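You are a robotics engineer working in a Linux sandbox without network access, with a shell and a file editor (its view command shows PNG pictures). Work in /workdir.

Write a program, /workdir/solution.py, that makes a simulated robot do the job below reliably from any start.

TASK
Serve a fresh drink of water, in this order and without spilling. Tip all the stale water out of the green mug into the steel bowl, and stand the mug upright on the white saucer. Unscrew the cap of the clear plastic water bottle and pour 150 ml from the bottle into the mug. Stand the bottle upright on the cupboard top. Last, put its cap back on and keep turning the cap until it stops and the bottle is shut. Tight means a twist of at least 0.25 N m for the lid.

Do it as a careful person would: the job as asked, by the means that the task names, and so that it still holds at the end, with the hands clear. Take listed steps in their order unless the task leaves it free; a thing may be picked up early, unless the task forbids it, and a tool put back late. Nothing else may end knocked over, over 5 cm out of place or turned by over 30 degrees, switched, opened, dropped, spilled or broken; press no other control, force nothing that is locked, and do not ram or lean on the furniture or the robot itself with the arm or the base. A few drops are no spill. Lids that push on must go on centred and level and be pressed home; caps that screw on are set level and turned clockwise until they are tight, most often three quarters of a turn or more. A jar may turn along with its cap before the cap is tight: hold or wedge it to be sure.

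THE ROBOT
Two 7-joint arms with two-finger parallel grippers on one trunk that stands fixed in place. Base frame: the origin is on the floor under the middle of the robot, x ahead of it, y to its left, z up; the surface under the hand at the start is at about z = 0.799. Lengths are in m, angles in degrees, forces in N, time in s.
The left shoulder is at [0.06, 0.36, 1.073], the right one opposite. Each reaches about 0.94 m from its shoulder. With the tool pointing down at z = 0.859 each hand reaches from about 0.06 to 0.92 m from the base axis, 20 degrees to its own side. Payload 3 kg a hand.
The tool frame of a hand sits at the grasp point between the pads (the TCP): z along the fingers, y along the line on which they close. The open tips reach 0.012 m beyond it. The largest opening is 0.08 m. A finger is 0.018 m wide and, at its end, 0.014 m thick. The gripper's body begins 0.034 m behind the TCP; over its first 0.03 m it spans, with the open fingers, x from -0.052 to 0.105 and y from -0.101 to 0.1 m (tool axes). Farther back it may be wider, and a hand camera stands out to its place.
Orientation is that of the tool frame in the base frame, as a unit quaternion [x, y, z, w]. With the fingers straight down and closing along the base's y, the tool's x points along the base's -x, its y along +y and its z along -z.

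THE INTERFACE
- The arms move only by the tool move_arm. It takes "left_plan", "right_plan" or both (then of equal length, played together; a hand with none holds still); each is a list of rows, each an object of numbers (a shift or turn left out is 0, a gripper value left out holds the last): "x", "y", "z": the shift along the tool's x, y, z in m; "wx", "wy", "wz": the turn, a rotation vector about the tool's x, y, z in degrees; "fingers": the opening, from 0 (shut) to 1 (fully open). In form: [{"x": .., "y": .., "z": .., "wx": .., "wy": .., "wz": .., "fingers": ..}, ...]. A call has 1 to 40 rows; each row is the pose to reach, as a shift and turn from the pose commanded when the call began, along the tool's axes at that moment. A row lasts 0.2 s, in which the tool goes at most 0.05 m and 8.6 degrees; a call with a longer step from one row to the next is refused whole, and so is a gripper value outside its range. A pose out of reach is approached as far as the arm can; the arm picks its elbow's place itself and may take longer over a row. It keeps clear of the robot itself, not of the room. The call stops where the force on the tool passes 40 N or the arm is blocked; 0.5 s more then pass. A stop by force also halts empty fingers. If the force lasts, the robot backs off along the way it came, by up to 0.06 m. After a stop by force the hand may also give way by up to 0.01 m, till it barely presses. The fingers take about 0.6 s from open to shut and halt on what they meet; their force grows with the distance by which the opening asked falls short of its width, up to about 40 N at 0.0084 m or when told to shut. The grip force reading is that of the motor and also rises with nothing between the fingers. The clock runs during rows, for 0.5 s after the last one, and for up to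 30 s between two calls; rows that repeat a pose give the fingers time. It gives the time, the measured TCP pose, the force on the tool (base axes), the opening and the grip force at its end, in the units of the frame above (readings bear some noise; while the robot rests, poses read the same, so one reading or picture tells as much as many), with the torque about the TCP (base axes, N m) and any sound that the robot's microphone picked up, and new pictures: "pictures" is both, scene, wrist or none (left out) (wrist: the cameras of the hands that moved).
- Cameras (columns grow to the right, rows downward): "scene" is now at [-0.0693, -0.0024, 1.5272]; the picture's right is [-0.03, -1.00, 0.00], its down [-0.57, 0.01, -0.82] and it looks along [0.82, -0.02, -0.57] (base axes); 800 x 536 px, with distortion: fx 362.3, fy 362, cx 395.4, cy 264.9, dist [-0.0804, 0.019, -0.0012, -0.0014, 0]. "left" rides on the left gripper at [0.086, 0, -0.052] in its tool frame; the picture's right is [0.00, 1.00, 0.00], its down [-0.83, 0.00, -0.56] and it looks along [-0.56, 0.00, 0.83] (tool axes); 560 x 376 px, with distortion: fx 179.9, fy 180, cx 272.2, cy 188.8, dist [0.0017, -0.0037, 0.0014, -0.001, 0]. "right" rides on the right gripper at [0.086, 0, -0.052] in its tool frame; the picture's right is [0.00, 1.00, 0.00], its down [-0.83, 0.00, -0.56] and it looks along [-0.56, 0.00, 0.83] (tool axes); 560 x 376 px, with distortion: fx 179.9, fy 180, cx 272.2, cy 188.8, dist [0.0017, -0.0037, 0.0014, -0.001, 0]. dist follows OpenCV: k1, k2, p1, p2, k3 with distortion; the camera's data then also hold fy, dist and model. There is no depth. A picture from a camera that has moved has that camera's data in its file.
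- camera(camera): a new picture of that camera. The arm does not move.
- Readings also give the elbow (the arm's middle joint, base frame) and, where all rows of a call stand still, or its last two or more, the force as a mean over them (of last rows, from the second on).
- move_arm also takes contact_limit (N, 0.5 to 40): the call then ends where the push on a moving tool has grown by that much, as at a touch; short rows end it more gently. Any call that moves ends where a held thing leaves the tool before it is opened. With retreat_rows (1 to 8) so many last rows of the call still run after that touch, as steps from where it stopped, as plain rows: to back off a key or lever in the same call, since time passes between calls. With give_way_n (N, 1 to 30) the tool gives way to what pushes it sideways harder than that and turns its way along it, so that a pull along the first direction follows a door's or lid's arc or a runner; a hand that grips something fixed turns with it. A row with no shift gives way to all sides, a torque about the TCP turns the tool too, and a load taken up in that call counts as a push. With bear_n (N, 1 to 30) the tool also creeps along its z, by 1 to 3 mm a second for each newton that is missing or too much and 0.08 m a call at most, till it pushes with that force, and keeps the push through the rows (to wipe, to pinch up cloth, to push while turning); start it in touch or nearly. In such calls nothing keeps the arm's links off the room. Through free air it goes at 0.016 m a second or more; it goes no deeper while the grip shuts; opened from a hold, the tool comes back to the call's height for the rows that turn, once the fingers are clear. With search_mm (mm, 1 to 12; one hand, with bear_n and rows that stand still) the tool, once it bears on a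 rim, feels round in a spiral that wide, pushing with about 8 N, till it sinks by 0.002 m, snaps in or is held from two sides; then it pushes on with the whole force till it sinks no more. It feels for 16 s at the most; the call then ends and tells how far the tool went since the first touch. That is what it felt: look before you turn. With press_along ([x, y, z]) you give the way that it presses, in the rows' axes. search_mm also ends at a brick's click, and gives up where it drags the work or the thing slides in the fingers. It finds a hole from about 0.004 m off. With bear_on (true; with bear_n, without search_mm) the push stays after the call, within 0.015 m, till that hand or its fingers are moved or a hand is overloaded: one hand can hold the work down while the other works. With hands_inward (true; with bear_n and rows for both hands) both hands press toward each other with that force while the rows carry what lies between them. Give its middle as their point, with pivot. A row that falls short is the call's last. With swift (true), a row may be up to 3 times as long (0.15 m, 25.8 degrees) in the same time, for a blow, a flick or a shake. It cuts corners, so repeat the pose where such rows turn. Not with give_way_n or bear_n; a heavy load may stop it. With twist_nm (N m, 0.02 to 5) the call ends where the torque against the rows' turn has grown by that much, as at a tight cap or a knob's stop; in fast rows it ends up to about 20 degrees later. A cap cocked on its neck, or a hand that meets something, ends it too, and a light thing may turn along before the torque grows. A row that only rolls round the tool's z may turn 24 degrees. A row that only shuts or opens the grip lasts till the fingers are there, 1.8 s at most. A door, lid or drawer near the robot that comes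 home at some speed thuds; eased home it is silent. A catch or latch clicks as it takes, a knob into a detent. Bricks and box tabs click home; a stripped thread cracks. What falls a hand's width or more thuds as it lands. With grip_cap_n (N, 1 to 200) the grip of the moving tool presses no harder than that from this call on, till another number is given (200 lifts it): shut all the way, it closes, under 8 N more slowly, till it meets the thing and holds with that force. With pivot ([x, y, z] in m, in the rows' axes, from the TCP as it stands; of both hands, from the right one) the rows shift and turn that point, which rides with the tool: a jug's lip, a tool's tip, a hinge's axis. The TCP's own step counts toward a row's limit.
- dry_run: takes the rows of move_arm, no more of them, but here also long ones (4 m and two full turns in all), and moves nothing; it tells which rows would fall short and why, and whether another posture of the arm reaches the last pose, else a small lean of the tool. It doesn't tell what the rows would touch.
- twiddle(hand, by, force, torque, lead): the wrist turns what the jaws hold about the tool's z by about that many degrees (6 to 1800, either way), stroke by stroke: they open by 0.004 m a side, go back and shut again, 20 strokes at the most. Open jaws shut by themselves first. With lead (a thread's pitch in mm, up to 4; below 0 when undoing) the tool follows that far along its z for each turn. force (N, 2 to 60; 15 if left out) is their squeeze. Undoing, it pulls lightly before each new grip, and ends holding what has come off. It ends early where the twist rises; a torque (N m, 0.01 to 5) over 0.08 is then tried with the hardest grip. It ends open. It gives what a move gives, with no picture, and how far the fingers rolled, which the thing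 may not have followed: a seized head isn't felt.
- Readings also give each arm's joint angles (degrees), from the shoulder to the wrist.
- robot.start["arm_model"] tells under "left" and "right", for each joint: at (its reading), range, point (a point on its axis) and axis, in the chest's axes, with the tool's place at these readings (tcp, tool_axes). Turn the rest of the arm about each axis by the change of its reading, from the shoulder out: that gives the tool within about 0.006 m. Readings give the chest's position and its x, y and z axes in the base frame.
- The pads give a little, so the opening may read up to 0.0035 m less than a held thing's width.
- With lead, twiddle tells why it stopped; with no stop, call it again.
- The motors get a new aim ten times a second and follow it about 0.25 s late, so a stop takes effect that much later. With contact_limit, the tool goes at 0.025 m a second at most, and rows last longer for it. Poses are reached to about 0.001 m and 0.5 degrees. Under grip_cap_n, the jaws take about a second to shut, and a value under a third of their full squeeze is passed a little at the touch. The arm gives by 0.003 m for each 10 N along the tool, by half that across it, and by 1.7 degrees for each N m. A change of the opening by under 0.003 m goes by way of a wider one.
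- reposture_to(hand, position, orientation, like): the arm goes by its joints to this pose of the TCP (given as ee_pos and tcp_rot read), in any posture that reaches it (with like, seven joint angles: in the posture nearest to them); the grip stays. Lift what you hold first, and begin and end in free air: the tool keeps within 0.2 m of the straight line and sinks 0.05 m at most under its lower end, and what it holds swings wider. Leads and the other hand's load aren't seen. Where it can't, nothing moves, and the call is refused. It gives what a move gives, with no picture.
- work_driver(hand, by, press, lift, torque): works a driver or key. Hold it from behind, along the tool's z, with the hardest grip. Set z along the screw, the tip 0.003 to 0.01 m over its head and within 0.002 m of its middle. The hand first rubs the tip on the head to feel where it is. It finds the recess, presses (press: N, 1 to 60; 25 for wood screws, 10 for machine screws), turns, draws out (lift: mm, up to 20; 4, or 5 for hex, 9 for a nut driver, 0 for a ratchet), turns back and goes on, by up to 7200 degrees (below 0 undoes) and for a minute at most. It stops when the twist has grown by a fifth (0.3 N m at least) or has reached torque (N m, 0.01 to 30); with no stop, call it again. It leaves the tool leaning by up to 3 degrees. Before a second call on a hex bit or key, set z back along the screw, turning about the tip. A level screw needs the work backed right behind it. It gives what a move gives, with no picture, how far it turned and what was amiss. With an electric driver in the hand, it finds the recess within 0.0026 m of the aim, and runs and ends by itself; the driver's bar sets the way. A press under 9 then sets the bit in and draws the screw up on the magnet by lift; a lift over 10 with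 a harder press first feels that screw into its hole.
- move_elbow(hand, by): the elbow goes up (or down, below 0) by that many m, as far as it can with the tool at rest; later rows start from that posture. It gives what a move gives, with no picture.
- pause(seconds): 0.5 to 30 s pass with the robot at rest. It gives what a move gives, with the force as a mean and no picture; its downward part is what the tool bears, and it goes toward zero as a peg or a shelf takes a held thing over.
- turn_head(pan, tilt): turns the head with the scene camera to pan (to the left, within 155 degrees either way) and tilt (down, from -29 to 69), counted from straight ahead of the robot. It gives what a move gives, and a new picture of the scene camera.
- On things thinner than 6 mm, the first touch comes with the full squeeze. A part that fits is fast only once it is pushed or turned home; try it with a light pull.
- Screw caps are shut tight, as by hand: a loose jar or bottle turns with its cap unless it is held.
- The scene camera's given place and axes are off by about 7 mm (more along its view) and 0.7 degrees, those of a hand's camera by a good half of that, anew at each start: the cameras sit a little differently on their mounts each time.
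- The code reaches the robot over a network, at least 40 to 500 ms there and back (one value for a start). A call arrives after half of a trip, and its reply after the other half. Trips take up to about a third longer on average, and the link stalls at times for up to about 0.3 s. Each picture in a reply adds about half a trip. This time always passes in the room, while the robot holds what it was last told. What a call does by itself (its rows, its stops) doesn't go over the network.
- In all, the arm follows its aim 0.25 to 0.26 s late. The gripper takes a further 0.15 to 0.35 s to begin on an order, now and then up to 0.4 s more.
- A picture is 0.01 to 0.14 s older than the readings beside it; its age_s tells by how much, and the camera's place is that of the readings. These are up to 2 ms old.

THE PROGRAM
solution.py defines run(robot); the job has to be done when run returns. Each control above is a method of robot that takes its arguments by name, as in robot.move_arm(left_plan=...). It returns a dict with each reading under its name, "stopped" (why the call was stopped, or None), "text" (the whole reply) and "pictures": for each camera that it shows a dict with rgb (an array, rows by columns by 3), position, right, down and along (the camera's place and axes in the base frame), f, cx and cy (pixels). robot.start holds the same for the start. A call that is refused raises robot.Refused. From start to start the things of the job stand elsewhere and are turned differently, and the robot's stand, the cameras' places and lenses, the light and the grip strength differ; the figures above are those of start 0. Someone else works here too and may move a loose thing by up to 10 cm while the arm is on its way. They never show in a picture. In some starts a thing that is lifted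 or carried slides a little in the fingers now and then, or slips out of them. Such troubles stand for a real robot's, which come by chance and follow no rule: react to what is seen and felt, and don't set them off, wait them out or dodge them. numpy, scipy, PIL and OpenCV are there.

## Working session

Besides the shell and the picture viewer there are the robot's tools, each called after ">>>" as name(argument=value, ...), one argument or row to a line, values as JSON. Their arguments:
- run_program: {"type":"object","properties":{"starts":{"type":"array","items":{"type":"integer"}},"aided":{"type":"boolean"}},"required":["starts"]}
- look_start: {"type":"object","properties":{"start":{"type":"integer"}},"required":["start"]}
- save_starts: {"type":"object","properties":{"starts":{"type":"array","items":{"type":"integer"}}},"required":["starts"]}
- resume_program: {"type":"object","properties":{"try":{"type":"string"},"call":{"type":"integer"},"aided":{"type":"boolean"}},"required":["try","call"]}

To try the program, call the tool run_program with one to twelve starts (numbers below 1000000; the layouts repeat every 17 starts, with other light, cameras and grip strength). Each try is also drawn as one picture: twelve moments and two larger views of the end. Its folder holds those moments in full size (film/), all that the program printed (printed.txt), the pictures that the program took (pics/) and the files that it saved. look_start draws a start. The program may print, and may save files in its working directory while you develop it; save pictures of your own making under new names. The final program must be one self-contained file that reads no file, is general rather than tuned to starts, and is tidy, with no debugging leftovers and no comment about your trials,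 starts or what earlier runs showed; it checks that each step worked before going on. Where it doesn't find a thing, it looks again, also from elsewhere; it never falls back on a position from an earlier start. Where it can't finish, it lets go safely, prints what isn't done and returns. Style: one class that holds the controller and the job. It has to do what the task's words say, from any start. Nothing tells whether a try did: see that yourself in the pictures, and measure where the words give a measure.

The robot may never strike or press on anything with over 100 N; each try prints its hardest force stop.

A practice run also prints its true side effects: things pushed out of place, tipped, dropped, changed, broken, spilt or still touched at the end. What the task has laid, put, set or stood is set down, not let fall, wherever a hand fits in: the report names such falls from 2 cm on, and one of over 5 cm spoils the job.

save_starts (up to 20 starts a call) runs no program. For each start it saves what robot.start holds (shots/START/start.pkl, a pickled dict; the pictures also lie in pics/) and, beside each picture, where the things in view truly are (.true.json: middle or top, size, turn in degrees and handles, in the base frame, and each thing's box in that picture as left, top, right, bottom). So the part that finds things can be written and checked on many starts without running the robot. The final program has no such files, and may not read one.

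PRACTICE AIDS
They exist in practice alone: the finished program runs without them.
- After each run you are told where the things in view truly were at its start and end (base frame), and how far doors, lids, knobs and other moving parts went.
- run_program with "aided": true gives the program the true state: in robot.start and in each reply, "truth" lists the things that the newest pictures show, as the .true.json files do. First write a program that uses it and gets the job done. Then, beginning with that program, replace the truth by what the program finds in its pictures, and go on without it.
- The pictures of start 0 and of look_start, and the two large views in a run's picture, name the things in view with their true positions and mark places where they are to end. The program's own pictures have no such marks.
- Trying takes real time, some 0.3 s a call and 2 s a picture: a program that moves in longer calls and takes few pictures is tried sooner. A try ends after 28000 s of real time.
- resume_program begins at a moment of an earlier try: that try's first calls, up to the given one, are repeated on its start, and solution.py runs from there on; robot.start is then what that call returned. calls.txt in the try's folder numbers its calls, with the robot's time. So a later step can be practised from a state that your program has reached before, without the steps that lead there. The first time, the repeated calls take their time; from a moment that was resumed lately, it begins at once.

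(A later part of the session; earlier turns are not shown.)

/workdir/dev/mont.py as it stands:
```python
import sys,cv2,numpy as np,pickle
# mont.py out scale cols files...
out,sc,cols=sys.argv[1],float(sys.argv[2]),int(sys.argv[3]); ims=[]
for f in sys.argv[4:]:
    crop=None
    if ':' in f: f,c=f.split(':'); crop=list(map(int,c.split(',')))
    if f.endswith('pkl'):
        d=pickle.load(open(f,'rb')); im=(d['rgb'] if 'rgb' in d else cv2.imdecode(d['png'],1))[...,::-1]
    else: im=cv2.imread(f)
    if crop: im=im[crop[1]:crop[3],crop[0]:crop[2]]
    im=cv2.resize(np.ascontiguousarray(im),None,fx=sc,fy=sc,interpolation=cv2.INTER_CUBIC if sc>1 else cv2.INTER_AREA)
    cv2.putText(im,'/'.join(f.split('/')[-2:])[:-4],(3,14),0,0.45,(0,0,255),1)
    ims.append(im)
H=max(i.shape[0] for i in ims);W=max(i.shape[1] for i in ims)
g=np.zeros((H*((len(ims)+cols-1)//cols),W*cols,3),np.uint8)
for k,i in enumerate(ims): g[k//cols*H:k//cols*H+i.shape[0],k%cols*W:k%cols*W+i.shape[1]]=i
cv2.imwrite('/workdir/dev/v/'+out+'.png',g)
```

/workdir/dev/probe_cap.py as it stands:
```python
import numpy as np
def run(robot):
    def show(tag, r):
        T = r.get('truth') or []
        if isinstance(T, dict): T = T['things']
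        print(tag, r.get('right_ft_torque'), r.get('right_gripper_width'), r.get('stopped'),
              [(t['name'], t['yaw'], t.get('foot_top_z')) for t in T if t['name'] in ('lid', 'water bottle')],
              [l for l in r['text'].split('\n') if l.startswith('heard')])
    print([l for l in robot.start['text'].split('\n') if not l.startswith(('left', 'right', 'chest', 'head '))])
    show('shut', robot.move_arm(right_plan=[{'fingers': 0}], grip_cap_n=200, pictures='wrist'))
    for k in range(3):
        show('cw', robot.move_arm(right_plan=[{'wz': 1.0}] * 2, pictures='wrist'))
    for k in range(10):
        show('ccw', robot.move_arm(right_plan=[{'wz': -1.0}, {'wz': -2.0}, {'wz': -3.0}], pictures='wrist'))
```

>>> resume_program(
  try="021_start95",
  call=276,
  aided=true,
)

```text
start 95: the program ran to its end; ended at 702 s after 14 calls; force stops 0; side effects: water is still touched; water/cap is still touched; picture: runs/022_start95/film.png
truly, at the start (base frame, m): mug middle [0.634, 0.054, 0.847], turned -140.0 degrees; steel bowl middle [0.875, 0.016, 0.835], turned -177.0 degrees; saucer middle [0.647, -0.126, 0.81], turned -172.0 degrees; water bottle middle [0.661, 0.301, 0.906], turned -145.0 degrees; cupboard top top [0.791, -0.15, 0.8], turned -90.0 degrees; lid middle [0.661, 0.301, 1.01], turned -145.0 degrees; box lid middle [0.711, -0.32, 0.897], turned -90.0 degrees; kettle lid middle [0.832, 0.295, 1.015], turned to -0.0 degrees (shut 0.0, open 82.0); gift box middle [0.711, -0.32, 0.848], turned -90.0 degrees; kettle switch middle [0.734, 0.242, 0.838], turned to 0.0 degrees (shut 0.0, open 14.0); dial middle [0.921, -0.21, 0.848], turned to 0.0 degrees (shut 0.0, open 355.0)
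truly, at the end (base frame, m): mug middle [0.66, -0.138, 0.854], turned -36.0 degrees; steel bowl middle [0.875, 0.016, 0.835], turned -177.0 degrees; saucer middle [0.647, -0.126, 0.81], turned -172.0 degrees; water bottle middle [0.644, 0.061, 0.908], turned -163.0 degrees; cupboard top top [0.791, -0.15, 0.8], turned -90.0 degrees; lid middle [0.644, 0.062, 1.012], turned -27.0 degrees; kettle switch middle [0.734, 0.242, 0.838], turned to 0.0 degrees (shut 0.0, open 14.0); kettle middle [0.831, 0.267, 0.914], turned -90.0 degrees; kettle lid middle [0.832, 0.295, 1.015], turned to -0.0 degrees (shut 0.0, open 82.0); kettle base middle [0.831, 0.298, 0.811], turned -90.0 degrees; box lid middle [0.711, -0.32, 0.897], turned -90.0 degrees; dial middle [0.921, -0.21, 0.848], turned to 0.0 degrees (shut 0.0, open 355.0); gift box middle [0.711, -0.32, 0.848], turned -90.0 degrees; kitchen timer middle [0.921, -0.21, 0.817], turned -90.0 degrees; left cupboard door middle [0.565, 0.149, 0.441], turned to 0.0 degrees (shut 0.0, open 108.0)
truly, parts that move: kettle lid turns from 0 (shut) to 82 (open) degrees: -0 at the start, -0 to -0 on the way, -0 at the end; kettle switch turns from 0 (shut) to 14 (open) degrees: 0 at the start, 0 to 0 on the way, 0 at the end; dial turns from 0 (shut) to 355 (open) degrees: 0 at the start, 0 to 0 on the way, 0 at the end; left cupboard door turns from 0 (shut) to 108 (open) degrees: 0 at the start, 0 to 0 on the way, 0 at the end; surface cleaner bottle trigger turns from 0 (shut) to 20 (open) degrees: -0 at the start, -0 to -0 on the way, -0 at the end
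['t: 683.4', 'fingers rolled: 11.0', 'strokes: 2', 'stopped: the twist at the wrist rose to the torque asked for']
shut [0.02, 0.0, -0.02] 0.0303 None [('water bottle', -164.0, [0.801, 1.014]), ('lid', -54.0, [1.005, 1.018])] []
cw [-0.03, -0.1, 0.2] 0.0303 None [('water bottle', -164.0, [0.801, 1.015]), ('lid', -54.0, [1.005, 1.018])] []
cw [0.03, -0.01, 0.44] 0.0303 None [('water bottle', -164.0, [0.801, 1.015]), ('lid', -55.0, [1.005, 1.018])] []
cw [0.01, -0.01, 0.69] 0.0303 None [('water bottle', -165.0, [0.801, 1.015]), ('lid', -56.0, [1.005, 1.018])] []
ccw [0.03, 0.01, 0.09] 0.0303 None [('water bottle', -164.0, [0.801, 1.014]), ('lid', -54.0, [1.005, 1.018])] []
ccw [-0.01, 0.0, -0.5] 0.0303 None [('water bottle', -163.0, [0.801, 1.015]), ('lid', -52.0, [1.005, 1.018])] []
ccw [0.0, 0.0, -0.45] 0.0303 None [('water bottle', -163.0, [0.802, 1.015]), ('lid', -49.0, [1.006, 1.019])] []
ccw [0.06, 0.02, -0.46] 0.0303 None [('water bottle', -163.0, [0.802, 1.015]), ('lid', -46.0, [1.005, 1.018])] []
ccw [0.04, -0.03, -0.36] 0.0303 None [('water bottle', -163.0, [0.802, 1.015]), ('lid', -42.0, [1.005, 1.018])] []
ccw [-0.04, -0.04, -0.33] 0.0303 None [('water bottle', -163.0, [0.801, 1.015]), ('lid', -39.0, [1.005, 1.018])] []
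ccw [0.02, -0.03, -0.27] 0.0303 None [('water bottle', -163.0, [0.801, 1.015]), ('lid', -37.0, [1.005, 1.018])] []
ccw [-0.01, 0.06, -0.17] 0.0303 None [('water bottle', -163.0, [0.801, 1.015]), ('lid', -33.0, [1.005, 1.018])] []
ccw [0.0, 0.03, -0.1] 0.0303 None [('water bottle', -163.0, [0.801, 1.015]), ('lid', -30.0, [1.005, 1.019])] []
ccw [-0.02, -0.02, -0.03] 0.0303 None [('water bottle', -163.0, [0.801, 1.015]), ('lid', -27.0, [1.005, 1.019])] []
```

```bash
cd /workdir; cp solution.py dev/probe_cap.py; cp dev/good_v4.py solution.py
```

```text
(no output)
```

```bash
cd /workdir; cmp solution.py runs/021_start95/solution.py && echo same; cd dev; fs=""; for s in 95 96 97 98 99 100 101 102 103 104 105 109; do fs="$fs $(ls ../runs/021_start$s/pics/*_right.png | tail -1):130,0,430,300"; done; python3 mont.py e021 1.0 4 $fs
```

```text
same
```

View /workdir/dev/v/e021.png

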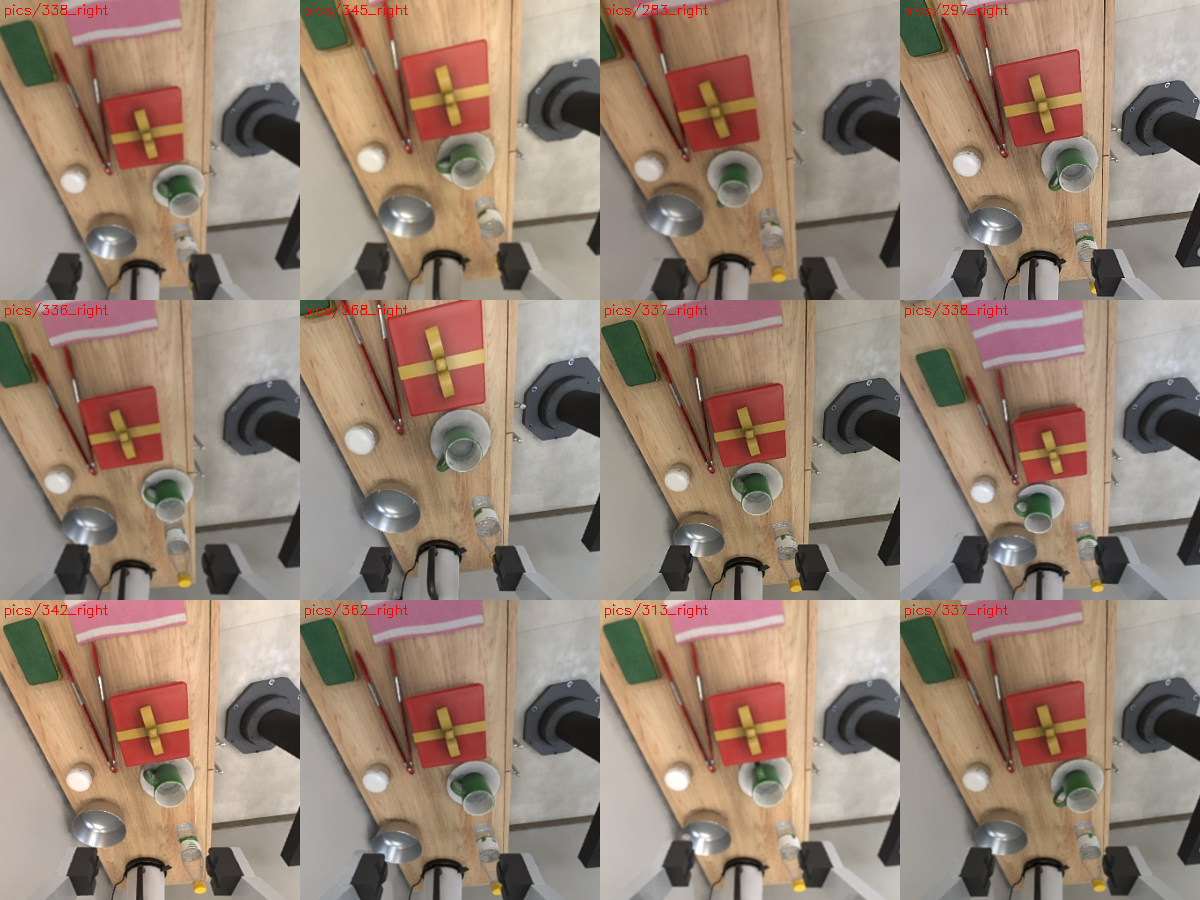

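>>> run_program(
  starts=[106,107,108,110,111,112,113,114,115,116,117,118],
)

```text
start 106: the program ran to its end; ended at 726 s after 276 calls; force stops 0; side effects: none; picture: runs/023_start106/film.png
truly, at the start (base frame, m): mug middle [0.692, -0.017, 0.847], turned 166.0 degrees; steel bowl middle [0.876, -0.078, 0.835], turned -85.0 degrees; saucer middle [0.691, -0.158, 0.81], turned -90.0 degrees; water bottle middle [0.659, 0.187, 0.906], turned -72.0 degrees; cupboard top top [0.791, -0.15, 0.8], turned -90.0 degrees; lid middle [0.659, 0.187, 1.01], turned -73.0 degrees; kettle lid middle [0.832, 0.295, 1.015], turned to -0.0 degrees (shut 0.0, open 82.0); box lid middle [0.711, -0.32, 0.897], turned -90.0 degrees; gift box middle [0.711, -0.32, 0.848], turned -90.0 degrees; kettle switch middle [0.734, 0.242, 0.838], turned to 0.0 degrees (shut 0.0, open 14.0); kettle middle [0.831, 0.267, 0.914], turned -90.0 degrees
truly, at the end (base frame, m): mug middle [0.712, -0.164, 0.854], turned 0.0 degrees; steel bowl middle [0.876, -0.078, 0.835], turned -85.0 degrees; saucer middle [0.691, -0.158, 0.81], turned -90.0 degrees; water bottle middle [0.643, 0.076, 0.906], turned -95.0 degrees; cupboard top top [0.791, -0.15, 0.8], turned -90.0 degrees; kettle lid middle [0.832, 0.295, 1.015], turned to -0.0 degrees (shut 0.0, open 82.0); box lid middle [0.711, -0.32, 0.897], turned -90.0 degrees; gift box middle [0.711, -0.32, 0.848], turned -90.0 degrees; surface cleaner bottle trigger middle [0.911, -0.613, 1.025], turned to -0.0 degrees (shut 0.0, open 20.0); kettle middle [0.831, 0.267, 0.914], turned -90.0 degrees; kettle base plug middle [1.008, 0.39, 0.94], turned -90.0 degrees; tongs middle [0.845, -0.345, 0.815], turned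 -90.0 degrees; kettle switch middle [0.734, 0.242, 0.838], turned to 0.0 degrees (shut 0.0, open 14.0); dial middle [0.921, -0.21, 0.848], turned to 0.0 degrees (shut 0.0, open 355.0); lid middle [0.643, 0.076, 1.01], turned 22.0 degrees; kettle base middle [0.831, 0.298, 0.811], turned -90.0 degrees
truly, parts that move: kettle lid turns from 0 (shut) to 82 (open) degrees: -0 at the start, -0 to -0 on the way, -0 at the end; kettle switch turns from 0 (shut) to 14 (open) degrees: 0 at the start, 0 to 0 on the way, 0 at the end; dial turns from 0 (shut) to 355 (open) degrees: 0 at the start, 0 to 0 on the way, 0 at the end; left cupboard door turns from 0 (shut) to 108 (open) degrees: 0 at the start, 0 to 0 on the way, 0 at the end; surface cleaner bottle trigger turns from 0 (shut) to 20 (open) degrees: -0 at the start, -0 to -0 on the way, -0 at the end
By its weight, the bottle has given 146 ml.

start 107: the program ran to its end; ended at 715 s after 295 calls; force stops 0; side effects: none; picture: runs/023_start107/film.png
truly, at the start (base frame, m): mug middle [0.702, 0.0, 0.847], turned 180.0 degrees; steel bowl middle [0.934, 0.052, 0.835], turned -4.0 degrees; saucer middle [0.691, -0.158, 0.81], turned -90.0 degrees; water bottle middle [0.657, 0.119, 0.906], turned 54.0 degrees; cupboard top top [0.791, -0.15, 0.8], turned -90.0 degrees; lid middle [0.657, 0.119, 1.01], turned 54.0 degrees; box lid middle [0.711, -0.32, 0.897], turned -90.0 degrees; gift box middle [0.711, -0.32, 0.848], turned -90.0 degrees; kettle lid middle [0.832, 0.294, 1.015], turned to -0.0 degrees (shut 0.0, open 82.0); kettle switch middle [0.735, 0.242, 0.838], turned to 0.0 degrees (shut 0.0, open 14.0); kettle middle [0.831, 0.266, 0.914], turned -90.0 degrees
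truly, at the end (base frame, m): mug middle [0.715, -0.153, 0.854], turned 22.0 degrees; steel bowl middle [0.934, 0.052, 0.835], turned -4.0 degrees; saucer middle [0.691, -0.158, 0.81], turned -90.0 degrees; water bottle middle [0.644, 0.075, 0.906], turned 55.0 degrees; cupboard top top [0.791, -0.15, 0.8], turned -90.0 degrees; kettle lid middle [0.832, 0.294, 1.015], turned to -0.0 degrees (shut 0.0, open 82.0); box lid middle [0.711, -0.32, 0.897], turned -90.0 degrees; gift box middle [0.711, -0.32, 0.848], turned -90.0 degrees; surface cleaner bottle trigger middle [0.911, -0.614, 1.025], turned to -0.0 degrees (shut 0.0, open 20.0); kettle middle [0.831, 0.266, 0.914], turned -90.0 degrees; kettle base plug middle [1.008, 0.39, 0.94], turned -90.0 degrees; tongs middle [0.844, -0.345, 0.815], turned -90.0 degrees; kettle switch middle [0.735, 0.242, 0.838], turned to 0.0 degrees (shut 0.0, open 14.0); dial middle [0.921, -0.21, 0.848], turned to 0.0 degrees (shut 0.0, open 355.0); lid middle [0.644, 0.075, 1.01], turned 164.0 degrees; kettle base middle [0.831, 0.298, 0.811], turned -90.0 degrees
truly, parts that move: kettle lid turns from 0 (shut) to 82 (open) degrees: -0 at the start, -0 to -0 on the way, -0 at the end; kettle switch turns from 0 (shut) to 14 (open) degrees: 0 at the start, 0 to 0 on the way, 0 at the end; dial turns from 0 (shut) to 355 (open) degrees: 0 at the start, 0 to 0 on the way, 0 at the end; surface cleaner bottle trigger turns from 0 (shut) to 20 (open) degrees: -0 at the start, -0 to -0 on the way, -0 at the end; left cupboard door turns from 0 (shut) to 108 (open) degrees: 0 at the start, 0 to 0 on the way, 0 at the end
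By its weight, the bottle has given 154 ml.

start 108: the program ran to its end; ended at 747 s after 290 calls; force stops 0; side effects: none; picture: runs/023_start108/film.png
truly, at the start (base frame, m): mug middle [0.609, 0.262, 0.847], turned 95.0 degrees; steel bowl middle [0.864, 0.054, 0.835], turned 92.0 degrees; saucer middle [0.656, 0.031, 0.81], turned -119.0 degrees; water bottle middle [0.619, 0.402, 0.906], turned 132.0 degrees; cupboard top top [0.791, -0.1, 0.8], turned -90.0 degrees; lid middle [0.619, 0.402, 1.01], turned 132.0 degrees; box lid middle [0.711, -0.27, 0.897], turned -90.0 degrees; gift box middle [0.711, -0.27, 0.848], turned -90.0 degrees; kettle lid middle [0.832, 0.344, 1.015], turned to -0.0 degrees (shut 0.0, open 82.0)
truly, at the end (base frame, m): mug middle [0.669, 0.042, 0.854], turned 40.0 degrees; steel bowl middle [0.864, 0.054, 0.835], turned 92.0 degrees; saucer middle [0.656, 0.031, 0.81], turned -119.0 degrees; water bottle middle [0.624, 0.162, 0.906], turned 125.0 degrees; cupboard top top [0.791, -0.1, 0.8], turned -90.0 degrees; kettle lid middle [0.832, 0.344, 1.015], turned to -0.0 degrees (shut 0.0, open 82.0); box lid middle [0.711, -0.27, 0.897], turned -90.0 degrees; surface cleaner bottle trigger middle [0.911, -0.564, 1.025], turned to -0.0 degrees (shut 0.0, open 20.0); kettle middle [0.831, 0.316, 0.914], turned -90.0 degrees; lid middle [0.624, 0.162, 1.01], turned -132.0 degrees; gift box middle [0.711, -0.27, 0.848], turned -90.0 degrees; kettle base plug middle [1.008, 0.44, 0.94], turned -90.0 degrees; kettle switch middle [0.735, 0.292, 0.838], turned to 0.0 degrees (shut 0.0, open 14.0); tongs middle [0.844, -0.295, 0.815], turned -90.0 degrees; kettle base middle [0.831, 0.348,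 0.811], turned -90.0 degrees; sponge middle [0.911, -0.43, 0.816]
truly, parts that move: kettle lid turns from 0 (shut) to 82 (open) degrees: -0 at the start, -0 to -0 on the way, -0 at the end; dial turns from 0 (shut) to 355 (open) degrees: 0 at the start, 0 to 0 on the way, 0 at the end; kettle switch turns from 0 (shut) to 14 (open) degrees: 0 at the start, 0 to 0 on the way, 0 at the end; left cupboard door turns from 0 (shut) to 108 (open) degrees: 0 at the start, 0 to 0 on the way, 0 at the end; surface cleaner bottle trigger turns from 0 (shut) to 20 (open) degrees: -0 at the start, -0 to -0 on the way, -0 at the end
By its weight, the bottle has given 146 ml.

start 110: the program ran to its end; ended at 722 s after 296 calls; force stops 0; side effects: none; picture: runs/023_start110/film.png
truly, at the start (base frame, m): mug middle [0.666, 0.012, 0.847], turned 144.0 degrees; steel bowl middle [0.917, -0.027, 0.835], turned -139.0 degrees; saucer middle [0.691, -0.158, 0.81], turned -90.0 degrees; water bottle middle [0.625, 0.348, 0.906], turned -17.0 degrees; cupboard top top [0.791, -0.15, 0.8], turned -90.0 degrees; lid middle [0.625, 0.348, 1.01], turned -18.0 degrees; box lid middle [0.711, -0.32, 0.897], turned -90.0 degrees; kettle lid middle [0.832, 0.295, 1.015], turned to -0.0 degrees (shut 0.0, open 82.0); kettle switch middle [0.734, 0.242, 0.838], turned to 0.0 degrees (shut 0.0, open 14.0); gift box middle [0.711, -0.32, 0.848], turned -90.0 degrees
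truly, at the end (base frame, m): mug middle [0.708, -0.156, 0.854], turned 5.0 degrees; steel bowl middle [0.917, -0.027, 0.835], turned -139.0 degrees; saucer middle [0.691, -0.158, 0.81], turned -90.0 degrees; water bottle middle [0.649, 0.063, 0.906], turned -35.0 degrees; cupboard top top [0.791, -0.15, 0.8], turned -90.0 degrees; kettle lid middle [0.832, 0.295, 1.015], turned to -0.0 degrees (shut 0.0, open 82.0); box lid middle [0.711, -0.32, 0.897], turned -90.0 degrees; gift box middle [0.711, -0.32, 0.848], turned -90.0 degrees; surface cleaner bottle trigger middle [0.911, -0.613, 1.025], turned to -0.0 degrees (shut 0.0, open 20.0); kettle middle [0.831, 0.267, 0.914], turned -90.0 degrees; kettle base plug middle [1.008, 0.39, 0.94], turned -90.0 degrees; tongs middle [0.845, -0.345, 0.815], turned -90.0 degrees; kettle switch middle [0.734, 0.242, 0.838], turned to 0.0 degrees (shut 0.0, open 14.0); dial middle [0.921, -0.21, 0.848], turned to 0.0 degrees (shut 0.0, open 355.0); kettle base middle [0.831, 0.298, 0.811], turned -90.0 degrees; lid middle [0.649, 0.063, 1.01], turned 73.0 degrees
truly, parts that move: kettle lid turns from 0 (shut) to 82 (open) degrees: -0 at the start, -0 to -0 on the way, -0 at the end; kettle switch turns from 0 (shut) to 14 (open) degrees: 0 at the start, 0 to 0 on the way, 0 at the end; dial turns from 0 (shut) to 355 (open) degrees: 0 at the start, 0 to 0 on the way, 0 at the end; left cupboard door turns from 0 (shut) to 108 (open) degrees: 0 at the start, 0 to 0 on the way, 0 at the end; surface cleaner bottle trigger turns from 0 (shut) to 20 (open) degrees: -0 at the start, -0 to -0 on the way, -0 at the end
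By its weight, the bottle has given 154 ml.

start 111: the program ran to its end; ended at 685 s after 276 calls; force stops 0; side effects: none; picture: runs/023_start111/film.png
truly, at the start (base frame, m): mug middle [0.889, -0.114, 0.847], turned 4.0 degrees; steel bowl middle [0.868, 0.042, 0.835], turned -78.0 degrees; saucer middle [0.741, -0.158, 0.81], turned -90.0 degrees; water bottle middle [0.667, 0.197, 0.906], turned -103.0 degrees; cupboard top top [0.841, -0.15, 0.8], turned -90.0 degrees; lid middle [0.667, 0.197, 1.01], turned -103.0 degrees; box lid middle [0.761, -0.32, 0.897], turned -90.0 degrees; gift box middle [0.761, -0.32, 0.848], turned -90.0 degrees; kettle lid middle [0.882, 0.295, 1.015], turned to -0.0 degrees (shut 0.0, open 82.0); kettle switch middle [0.784, 0.242, 0.838], turned to 0.0 degrees (shut 0.0, open 14.0)
truly, at the end (base frame, m): mug middle [0.756, -0.162, 0.854], turned -19.0 degrees; steel bowl middle [0.868, 0.042, 0.835], turned -78.0 degrees; saucer middle [0.741, -0.158, 0.81], turned -90.0 degrees; water bottle middle [0.694, -0.01, 0.906], turned -125.0 degrees; cupboard top top [0.841, -0.15, 0.8], turned -90.0 degrees; kettle lid middle [0.882, 0.295, 1.015], turned to -0.0 degrees (shut 0.0, open 82.0); box lid middle [0.761, -0.32, 0.897], turned -90.0 degrees; gift box middle [0.761, -0.32, 0.848], turned -90.0 degrees; lid middle [0.694, -0.01, 1.01], turned -16.0 degrees; kettle middle [0.881, 0.267, 0.914], turned -90.0 degrees; surface cleaner bottle trigger middle [0.961, -0.613, 1.025], turned to -0.0 degrees (shut 0.0, open 20.0); tongs middle [0.895, -0.345, 0.815], turned -90.0 degrees; kettle base plug middle [1.058, 0.39, 0.94], turned -90.0 degrees; kettle switch middle [0.784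, 0.242, 0.838], turned to 0.0 degrees (shut 0.0, open 14.0)
truly, parts that move: kettle lid turns from 0 (shut) to 82 (open) degrees: -0 at the start, -0 to -0 on the way, -0 at the end; kettle switch turns from 0 (shut) to 14 (open) degrees: 0 at the start, 0 to 0 on the way, 0 at the end; dial turns from 0 (shut) to 355 (open) degrees: 0 at the start, 0 to 0 on the way, 0 at the end; left cupboard door turns from 0 (shut) to 108 (open) degrees: 0 at the start, 0 to 0 on the way, 0 at the end; surface cleaner bottle trigger turns from 0 (shut) to 20 (open) degrees: -0 at the start, -0 to -0 on the way, -0 at the end
By its weight, the bottle has given 157 ml.

start 112: the program ran to its end; ended at 766 s after 285 calls; force stops 0; side effects: none; picture: runs/023_start112/film.png
truly, at the start (base frame, m): mug middle [0.634, 0.054, 0.847], turned -140.0 degrees; steel bowl middle [0.875, 0.016, 0.835], turned -177.0 degrees; saucer middle [0.647, -0.126, 0.81], turned -172.0 degrees; water bottle middle [0.661, 0.301, 0.906], turned -145.0 degrees; cupboard top top [0.791, -0.15, 0.8], turned -90.0 degrees; lid middle [0.661, 0.301, 1.01], turned -145.0 degrees; kettle lid middle [0.832, 0.295, 1.015], turned to -0.0 degrees (shut 0.0, open 82.0); kettle switch middle [0.734, 0.242, 0.838], turned to 0.0 degrees (shut 0.0, open 14.0); kettle middle [0.831, 0.267, 0.914], turned -90.0 degrees; box lid middle [0.711, -0.32, 0.897], turned -90.0 degrees; gift box middle [0.711, -0.32, 0.848], turned -90.0 degrees
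truly, at the end (base frame, m): mug middle [0.66, -0.135, 0.854], turned -33.0 degrees; steel bowl middle [0.875, 0.016, 0.835], turned -177.0 degrees; saucer middle [0.647, -0.126, 0.81], turned -172.0 degrees; water bottle middle [0.647, 0.076, 0.906], turned -163.0 degrees; cupboard top top [0.791, -0.15, 0.8], turned -90.0 degrees; kettle lid middle [0.832, 0.295, 1.015], turned to -0.0 degrees (shut 0.0, open 82.0); box lid middle [0.711, -0.32, 0.897], turned -90.0 degrees; gift box middle [0.711, -0.32, 0.848], turned -90.0 degrees; surface cleaner bottle trigger middle [0.911, -0.613, 1.025], turned to -0.0 degrees (shut 0.0, open 20.0); kettle middle [0.831, 0.267, 0.914], turned -90.0 degrees; kettle base plug middle [1.008, 0.39, 0.94], turned -90.0 degrees; tongs middle [0.845, -0.345, 0.815], turned -90.0 degrees; kettle switch middle [0.734, 0.242, 0.838], turned to 0.0 degrees (shut 0.0, open 14.0); dial middle [0.921, -0.21, 0.848], turned to 0.0 degrees (shut 0.0, open 355.0); lid middle [0.647, 0.076, 1.01], turned -53.0 degrees; kettle base middle [0.831, 0.298, 0.811], turned -90.0 degrees
truly, parts that move: kettle lid turns from 0 (shut) to 82 (open) degrees: -0 at the start, -0 to -0 on the way, -0 at the end; kettle switch turns from 0 (shut) to 14 (open) degrees: 0 at the start, 0 to 0 on the way, 0 at the end; dial turns from 0 (shut) to 355 (open) degrees: 0 at the start, 0 to 0 on the way, 0 at the end; left cupboard door turns from 0 (shut) to 108 (open) degrees: 0 at the start, 0 to 0 on the way, 0 at the end; surface cleaner bottle trigger turns from 0 (shut) to 20 (open) degrees: -0 at the start, -0 to -0 on the way, -0 at the end
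By its weight, the bottle has given 149 ml.

start 113: the program ran to its end; ended at 681 s after 269 calls; force stops 0; side effects: none; picture: runs/023_start113/film.png
truly, at the start (base frame, m): mug middle [0.627, 0.046, 0.847], turned 14.0 degrees; steel bowl middle [0.879, 0.02, 0.835], turned -176.0 degrees; saucer middle [0.691, -0.108, 0.81], turned -90.0 degrees; water bottle middle [0.641, 0.29, 0.906], turned 92.0 degrees; cupboard top top [0.791, -0.1, 0.8], turned -90.0 degrees; lid middle [0.641, 0.29, 1.01], turned 92.0 degrees; kettle lid middle [0.832, 0.344, 1.015], turned to -0.0 degrees (shut 0.0, open 82.0); kettle switch middle [0.735, 0.292, 0.838], turned to 0.0 degrees (shut 0.0, open 14.0); box lid middle [0.711, -0.27, 0.897], turned -90.0 degrees; kettle middle [0.831, 0.316, 0.914], turned -90.0 degrees
truly, at the end (base frame, m): mug middle [0.711, -0.108, 0.854], turned -12.0 degrees; steel bowl middle [0.879, 0.02, 0.835], turned -176.0 degrees; saucer middle [0.691, -0.108, 0.81], turned -90.0 degrees; water bottle middle [0.647, 0.063, 0.906], turned 73.0 degrees; cupboard top top [0.791, -0.1, 0.8], turned -90.0 degrees; kettle lid middle [0.832, 0.344, 1.015], turned to -0.0 degrees (shut 0.0, open 82.0); box lid middle [0.711, -0.27, 0.897], turned -90.0 degrees; surface cleaner bottle trigger middle [0.911, -0.564, 1.025], turned to -0.0 degrees (shut 0.0, open 20.0); kettle middle [0.831, 0.316, 0.914], turned -90.0 degrees; gift box middle [0.711, -0.27, 0.848], turned -90.0 degrees; kettle base plug middle [1.008, 0.44, 0.94], turned -90.0 degrees; kettle switch middle [0.735, 0.292, 0.838], turned to 0.0 degrees (shut 0.0, open 14.0); tongs middle [0.844, -0.295, 0.815], turned -90.0 degrees; kettle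 base middle [0.831, 0.348, 0.811], turned -90.0 degrees; sponge middle [0.911, -0.43, 0.816]; dish cloth middle [0.723, -0.532, 0.801]
truly, parts that move: kettle lid turns from 0 (shut) to 82 (open) degrees: -0 at the start, -0 to -0 on the way, -0 at the end; kettle switch turns from 0 (shut) to 14 (open) degrees: 0 at the start, 0 to 0 on the way, 0 at the end; dial turns from 0 (shut) to 355 (open) degrees: 0 at the start, 0 to 0 on the way, 0 at the end; left cupboard door turns from 0 (shut) to 108 (open) degrees: 0 at the start, 0 to 0 on the way, 0 at the end; surface cleaner bottle trigger turns from 0 (shut) to 20 (open) degrees: -0 at the start, -0 to -0 on the way, -0 at the end
By its weight, the bottle has given 159 ml.

start 114: the program ran to its end; ended at 600 s after 243 calls; force stops 0; side effects: none; picture: runs/023_start114/film.png
truly, at the start (base frame, m): mug middle [0.675, -0.022, 0.847], turned 76.0 degrees; steel bowl middle [0.955, -0.116, 0.835], turned -96.0 degrees; saucer middle [0.769, -0.185, 0.81], turned 84.0 degrees; water bottle middle [0.722, 0.326, 0.906], turned -39.0 degrees; cupboard top top [0.841, -0.2, 0.8], turned -90.0 degrees; lid middle [0.722, 0.326, 1.01], turned -39.0 degrees; box lid middle [0.761, -0.37, 0.897], turned -90.0 degrees; gift box middle [0.761, -0.37, 0.848], turned -90.0 degrees; kettle lid middle [0.882, 0.244, 1.015], turned to -0.0 degrees (shut 0.0, open 82.0)
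truly, at the end (base frame, m): mug middle [0.782, -0.17, 0.854], turned 41.0 degrees; steel bowl middle [0.955, -0.116, 0.835], turned -96.0 degrees; saucer middle [0.769, -0.185, 0.81], turned 84.0 degrees; water bottle middle [0.7, -0.012, 0.906], turned -65.0 degrees; cupboard top top [0.841, -0.2, 0.8], turned -90.0 degrees; box lid middle [0.761, -0.37, 0.897], turned -90.0 degrees; kettle lid middle [0.882, 0.244, 1.015], turned to -0.0 degrees (shut 0.0, open 82.0); gift box middle [0.761, -0.37, 0.848], turned -90.0 degrees; lid middle [0.7, -0.012, 1.01], turned -12.0 degrees; tongs middle [0.894, -0.395, 0.815], turned -90.0 degrees; kettle middle [0.881, 0.216, 0.914], turned -90.0 degrees; kettle base plug middle [1.058, 0.34, 0.94], turned -90.0 degrees; dial middle [0.971, -0.26, 0.848], turned to 0.0 degrees (shut 0.0, open 355.0); surface cleaner bottle trigger middle [0.961, -0.664, 1.025], turned to -0.0 degrees (shut 0.0, open 20.0)
truly, parts that move: kettle lid turns from 0 (shut) to 82 (open) degrees: -0 at the start, -0 to -0 on the way, -0 at the end; kettle switch turns from 0 (shut) to 14 (open) degrees: 0 at the start, 0 to 0 on the way, 0 at the end; dial turns from 0 (shut) to 355 (open) degrees: 0 at the start, 0 to 0 on the way, 0 at the end; left cupboard door turns from 0 (shut) to 108 (open) degrees: 0 at the start, 0 to 0 on the way, 0 at the end; surface cleaner bottle trigger turns from 0 (shut) to 20 (open) degrees: -0 at the start, -0 to -0 on the way, -0 at the end
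By its weight, the bottle has given 155 ml.

start 115: the program ran to its end; ended at 922 s after 408 calls; force stops 0; side effects: saucer was pushed out of place; picture: runs/023_start115/film.png
truly, at the start (base frame, m): mug middle [0.692, 0.008, 0.847], turned 47.0 degrees; steel bowl middle [0.91, -0.056, 0.835], turned -165.0 degrees; saucer middle [0.667, -0.206, 0.81], turned 180.0 degrees; water bottle middle [0.607, 0.159, 0.906], turned 10.0 degrees; cupboard top top [0.791, -0.2, 0.8], turned -90.0 degrees; lid middle [0.607, 0.159, 1.01], turned 10.0 degrees; kettle lid middle [0.832, 0.244, 1.015], turned to -0.0 degrees (shut 0.0, open 82.0); box lid middle [0.711, -0.37, 0.897], turned -90.0 degrees
truly, at the end (base frame, m): mug middle [0.693, -0.232, 0.854], turned -19.0 degrees; steel bowl middle [0.91, -0.056, 0.835], turned -165.0 degrees; saucer middle [0.678, -0.225, 0.81], turned 149.0 degrees; water bottle middle [0.648, 0.064, 0.906], turned 25.0 degrees; cupboard top top [0.791, -0.2, 0.8], turned -90.0 degrees; lid middle [0.648, 0.064, 1.01], turned -127.0 degrees; kettle lid middle [0.832, 0.244, 1.015], turned to -0.0 degrees (shut 0.0, open 82.0); box lid middle [0.711, -0.37, 0.897], turned -90.0 degrees; gift box middle [0.711, -0.37, 0.848], turned -90.0 degrees; kettle middle [0.831, 0.216, 0.914], turned -90.0 degrees; kettle base plug middle [1.008, 0.34, 0.94], turned -90.0 degrees
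truly, parts that move: kettle lid turns from 0 (shut) to 82 (open) degrees: -0 at the start, -0 to -0 on the way, -0 at the end; dial turns from 0 (shut) to 355 (open) degrees: 0 at the start, 0 to 0 on the way, 0 at the end; kettle switch turns from 0 (shut) to 14 (open) degrees: 0 at the start, 0 to 0 on the way, 0 at the end; left cupboard door turns from 0 (shut) to 108 (open) degrees: 0 at the start, 0 to 0 on the way, 0 at the end; surface cleaner bottle trigger turns from 0 (shut) to 20 (open) degrees: -0 at the start, -0 to -0 on the way, -0 at the end
Trouble: the bottle has slid too far in the fingers
Trouble: the bottle has slid too far in the fingers
By its weight, the bottle has given 151 ml.

start 116: the program ran to its end; ended at 731 s after 304 calls; force stops 0; side effects: none; picture: runs/023_start116/film.png
truly, at the start (base frame, m): mug middle [0.735, 0.05, 0.847], turned -151.0 degrees; steel bowl middle [0.929, -0.056, 0.835], turned 1.0 degrees; saucer middle [0.689, -0.111, 0.81], turned -8.0 degrees; water bottle middle [0.667, 0.359, 0.906], turned 150.0 degrees; cupboard top top [0.841, -0.15, 0.8], turned -90.0 degrees; lid middle [0.667, 0.359, 1.01], turned 150.0 degrees; kettle lid middle [0.882, 0.295, 1.015], turned to -0.0 degrees (shut 0.0, open 82.0)
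truly, at the end (base frame, m): mug middle [0.703, -0.12, 0.854], turned -35.0 degrees; steel bowl middle [0.929, -0.056, 0.835], turned 1.0 degrees; saucer middle [0.689, -0.111, 0.81], turned -8.0 degrees; water bottle middle [0.685, 0.026, 0.906], turned 145.0 degrees; cupboard top top [0.841, -0.15, 0.8], turned -90.0 degrees; lid middle [0.685, 0.026, 1.01], turned -109.0 degrees; kettle lid middle [0.882, 0.295, 1.015], turned to -0.0 degrees (shut 0.0, open 82.0); box lid middle [0.761, -0.32, 0.897], turned -90.0 degrees; kettle middle [0.881, 0.267, 0.914], turned -90.0 degrees; kettle switch middle [0.784, 0.242, 0.838], turned to 0.0 degrees (shut 0.0, open 14.0); gift box middle [0.761, -0.32, 0.848], turned -90.0 degrees; dial middle [0.971, -0.21, 0.848], turned to 0.0 degrees (shut 0.0, open 355.0); tongs middle [0.895, -0.345, 0.815], turned -90.0 degrees; kettle base middle [0.881, 0.298, 0.811], turned -90.0 degrees
truly, parts that move: kettle lid turns from 0 (shut) to 82 (open) degrees: -0 at the start, -0 to -0 on the way, -0 at the end; kettle switch turns from 0 (shut) to 14 (open) degrees: 0 at the start, 0 to 0 on the way, 0 at the end; dial turns from 0 (shut) to 355 (open) degrees: 0 at the start, 0 to 0 on the way, 0 at the end; left cupboard door turns from 0 (shut) to 108 (open) degrees: 0 at the start, 0 to 0 on the way, 0 at the end; surface cleaner bottle trigger turns from 0 (shut) to 20 (open) degrees: -0 at the start, -0 to -0 on the way, -0 at the end
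Trouble: the bottle has slid too far in the fingers
By its weight, the bottle has given 147 ml.

start 117: the program ran to its end; ended at 744 s after 276 calls; force stops 0; side effects: none; picture: runs/023_start117/film.png
truly, at the start (base frame, m): mug middle [0.712, 0.029, 0.847], turned 150.0 degrees; steel bowl middle [0.91, -0.004, 0.835], turned 180.0 degrees; saucer middle [0.691, -0.158, 0.81], turned -90.0 degrees; water bottle middle [0.603, 0.137, 0.906], turned 87.0 degrees; cupboard top top [0.791, -0.15, 0.8], turned -90.0 degrees; lid middle [0.603, 0.137, 1.01], turned 87.0 degrees; kettle lid middle [0.832, 0.295, 1.015], turned to -0.0 degrees (shut 0.0, open 82.0); kettle switch middle [0.734, 0.242, 0.838], turned to 0.0 degrees (shut 0.0, open 14.0); box lid middle [0.711, -0.32, 0.897], turned -90.0 degrees; kettle middle [0.831, 0.267, 0.914], turned -90.0 degrees; gift box middle [0.711, -0.32, 0.848], turned -90.0 degrees; kettle base middle [0.831, 0.298, 0.811], turned -90.0 degrees
truly, at the end (base frame, m): mug middle [0.707, -0.154, 0.854], turned 15.0 degrees; steel bowl middle [0.91, -0.004, 0.835], turned 180.0 degrees; saucer middle [0.691, -0.158, 0.81], turned -90.0 degrees; water bottle middle [0.649, 0.076, 0.906], turned 85.0 degrees; cupboard top top [0.791, -0.15, 0.8], turned -90.0 degrees; kettle lid middle [0.832, 0.295, 1.015], turned to -0.0 degrees (shut 0.0, open 82.0); box lid middle [0.711, -0.32, 0.897], turned -90.0 degrees; gift box middle [0.711, -0.32, 0.848], turned -90.0 degrees; surface cleaner bottle trigger middle [0.911, -0.613, 1.025], turned to -0.0 degrees (shut 0.0, open 20.0); kettle middle [0.831, 0.267, 0.914], turned -90.0 degrees; kettle base plug middle [1.008, 0.39,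 0.94], turned -90.0 degrees; tongs middle [0.845, -0.345, 0.815], turned -90.0 degrees; kettle switch middle [0.734, 0.242, 0.838], turned to 0.0 degrees (shut 0.0, open 14.0); dial middle [0.921, -0.21, 0.848], turned to 0.0 degrees (shut 0.0, open 355.0); lid middle [0.649, 0.076, 1.01], turned -164.0 degrees; kettle base middle [0.831, 0.298, 0.811], turned -90.0 degrees
truly, parts that move: kettle lid turns from 0 (shut) to 82 (open) degrees: -0 at the start, -0 to -0 on the way, -0 at the end; kettle switch turns from 0 (shut) to 14 (open) degrees: 0 at the start, 0 to 0 on the way, 0 at the end; dial turns from 0 (shut) to 355 (open) degrees: 0 at the start, 0 to 0 on the way, 0 at the end; left cupboard door turns from 0 (shut) to 108 (open) degrees: 0 at the start, 0 to 0 on the way, 0 at the end; surface cleaner bottle trigger turns from 0 (shut) to 20 (open) degrees: -0 at the start, -0 to -0 on the way, -0 at the end
By its weight, the bottle has given 147 ml.

start 118: the program ran to its end; ended at 154 s after 100 calls; force stops 0; side effects: mug tipped; picture: runs/023_start118/film.png
truly, at the start (base frame, m): mug middle [0.642, 0.022, 0.847], turned -88.0 degrees; steel bowl middle [0.926, 0.008, 0.835], turned 59.0 degrees; saucer middle [0.716, -0.136, 0.81], turned 89.0 degrees; water bottle middle [0.622, 0.137, 0.906], turned 177.0 degrees; cupboard top top [0.791, -0.15, 0.8], turned -90.0 degrees; lid middle [0.622, 0.137, 1.01], turned 176.0 degrees; kettle lid middle [0.832, 0.295, 1.015], turned to -0.0 degrees (shut 0.0, open 82.0); box lid middle [0.711, -0.32, 0.897], turned -90.0 degrees; kettle switch middle [0.734, 0.242, 0.838], turned to 0.0 degrees (shut 0.0, open 14.0); gift box middle [0.711, -0.32, 0.848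], turned -90.0 degrees; kettle middle [0.831, 0.267, 0.914], turned -90.0 degrees
truly, at the end (base frame, m): mug middle [0.805, -0.034, 0.843], turned -39.0 degrees; steel bowl middle [0.929, 0.01, 0.835], turned 58.0 degrees; saucer middle [0.717, -0.131, 0.81], turned 85.0 degrees; water bottle middle [0.622, 0.137, 0.906], turned 177.0 degrees; cupboard top top [0.791, -0.15, 0.8], turned -90.0 degrees; kettle lid middle [0.832, 0.295, 1.015], turned to -0.0 degrees (shut 0.0, open 82.0); box lid middle [0.711, -0.32, 0.897], turned -90.0 degrees; gift box middle [0.711, -0.32, 0.848], turned -90.0 degrees; surface cleaner bottle trigger middle [0.911, -0.613, 1.025], turned to -0.0 degrees (shut 0.0, open 20.0); kettle middle [0.831, 0.267, 0.914], turned -90.0 degrees; lid middle [0.622, 0.137, 1.01], turned 176.0 degrees; kettle base plug middle [1.008, 0.39, 0.94], turned -90.0 degrees; tongs middle [0.845, -0.345, 0.815], turned -90.0 degrees; kettle switch middle [0.734, 0.242, 0.838], turned to 0.0 degrees (shut 0.0, open 14.0); dial middle [0.921, -0.21, 0.848], turned to 0.0 degrees (shut 0.0, open 355.0); kettle base middle [0.831, 0.298, 0.811], turned -90.0 degrees
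truly, parts that move: kettle lid turns from 0 (shut) to 82 (open) degrees: -0 at the start, -0 to -0 on the way, -0 at the end; kettle switch turns from 0 (shut) to 14 (open) degrees: 0 at the start, 0 to 0 on the way, 0 at the end; dial turns from 0 (shut) to 355 (open) degrees: 0 at the start, 0 to 0 on the way, 0 at the end; surface cleaner bottle trigger turns from 0 (shut) to 20 (open) degrees: -0 at the start, -0 to -0 on the way, -0 at the end
Trouble: the mug slipped out of the fingers
Trouble: the mug is not to be seen
Trouble: the mug is not to be seen
Trouble: the mug is not to be seen
Trouble: the mug is not to be seen
Trouble: the mug is not to be seen
Trouble: the mug is not to be seen
Trouble: the mug is not to be seen
Trouble: the mug is not to be seen
Trouble: the mug is not to be seen
Not done: the mug is not emptied; the mug is not on the saucer; the drink is not poured
```

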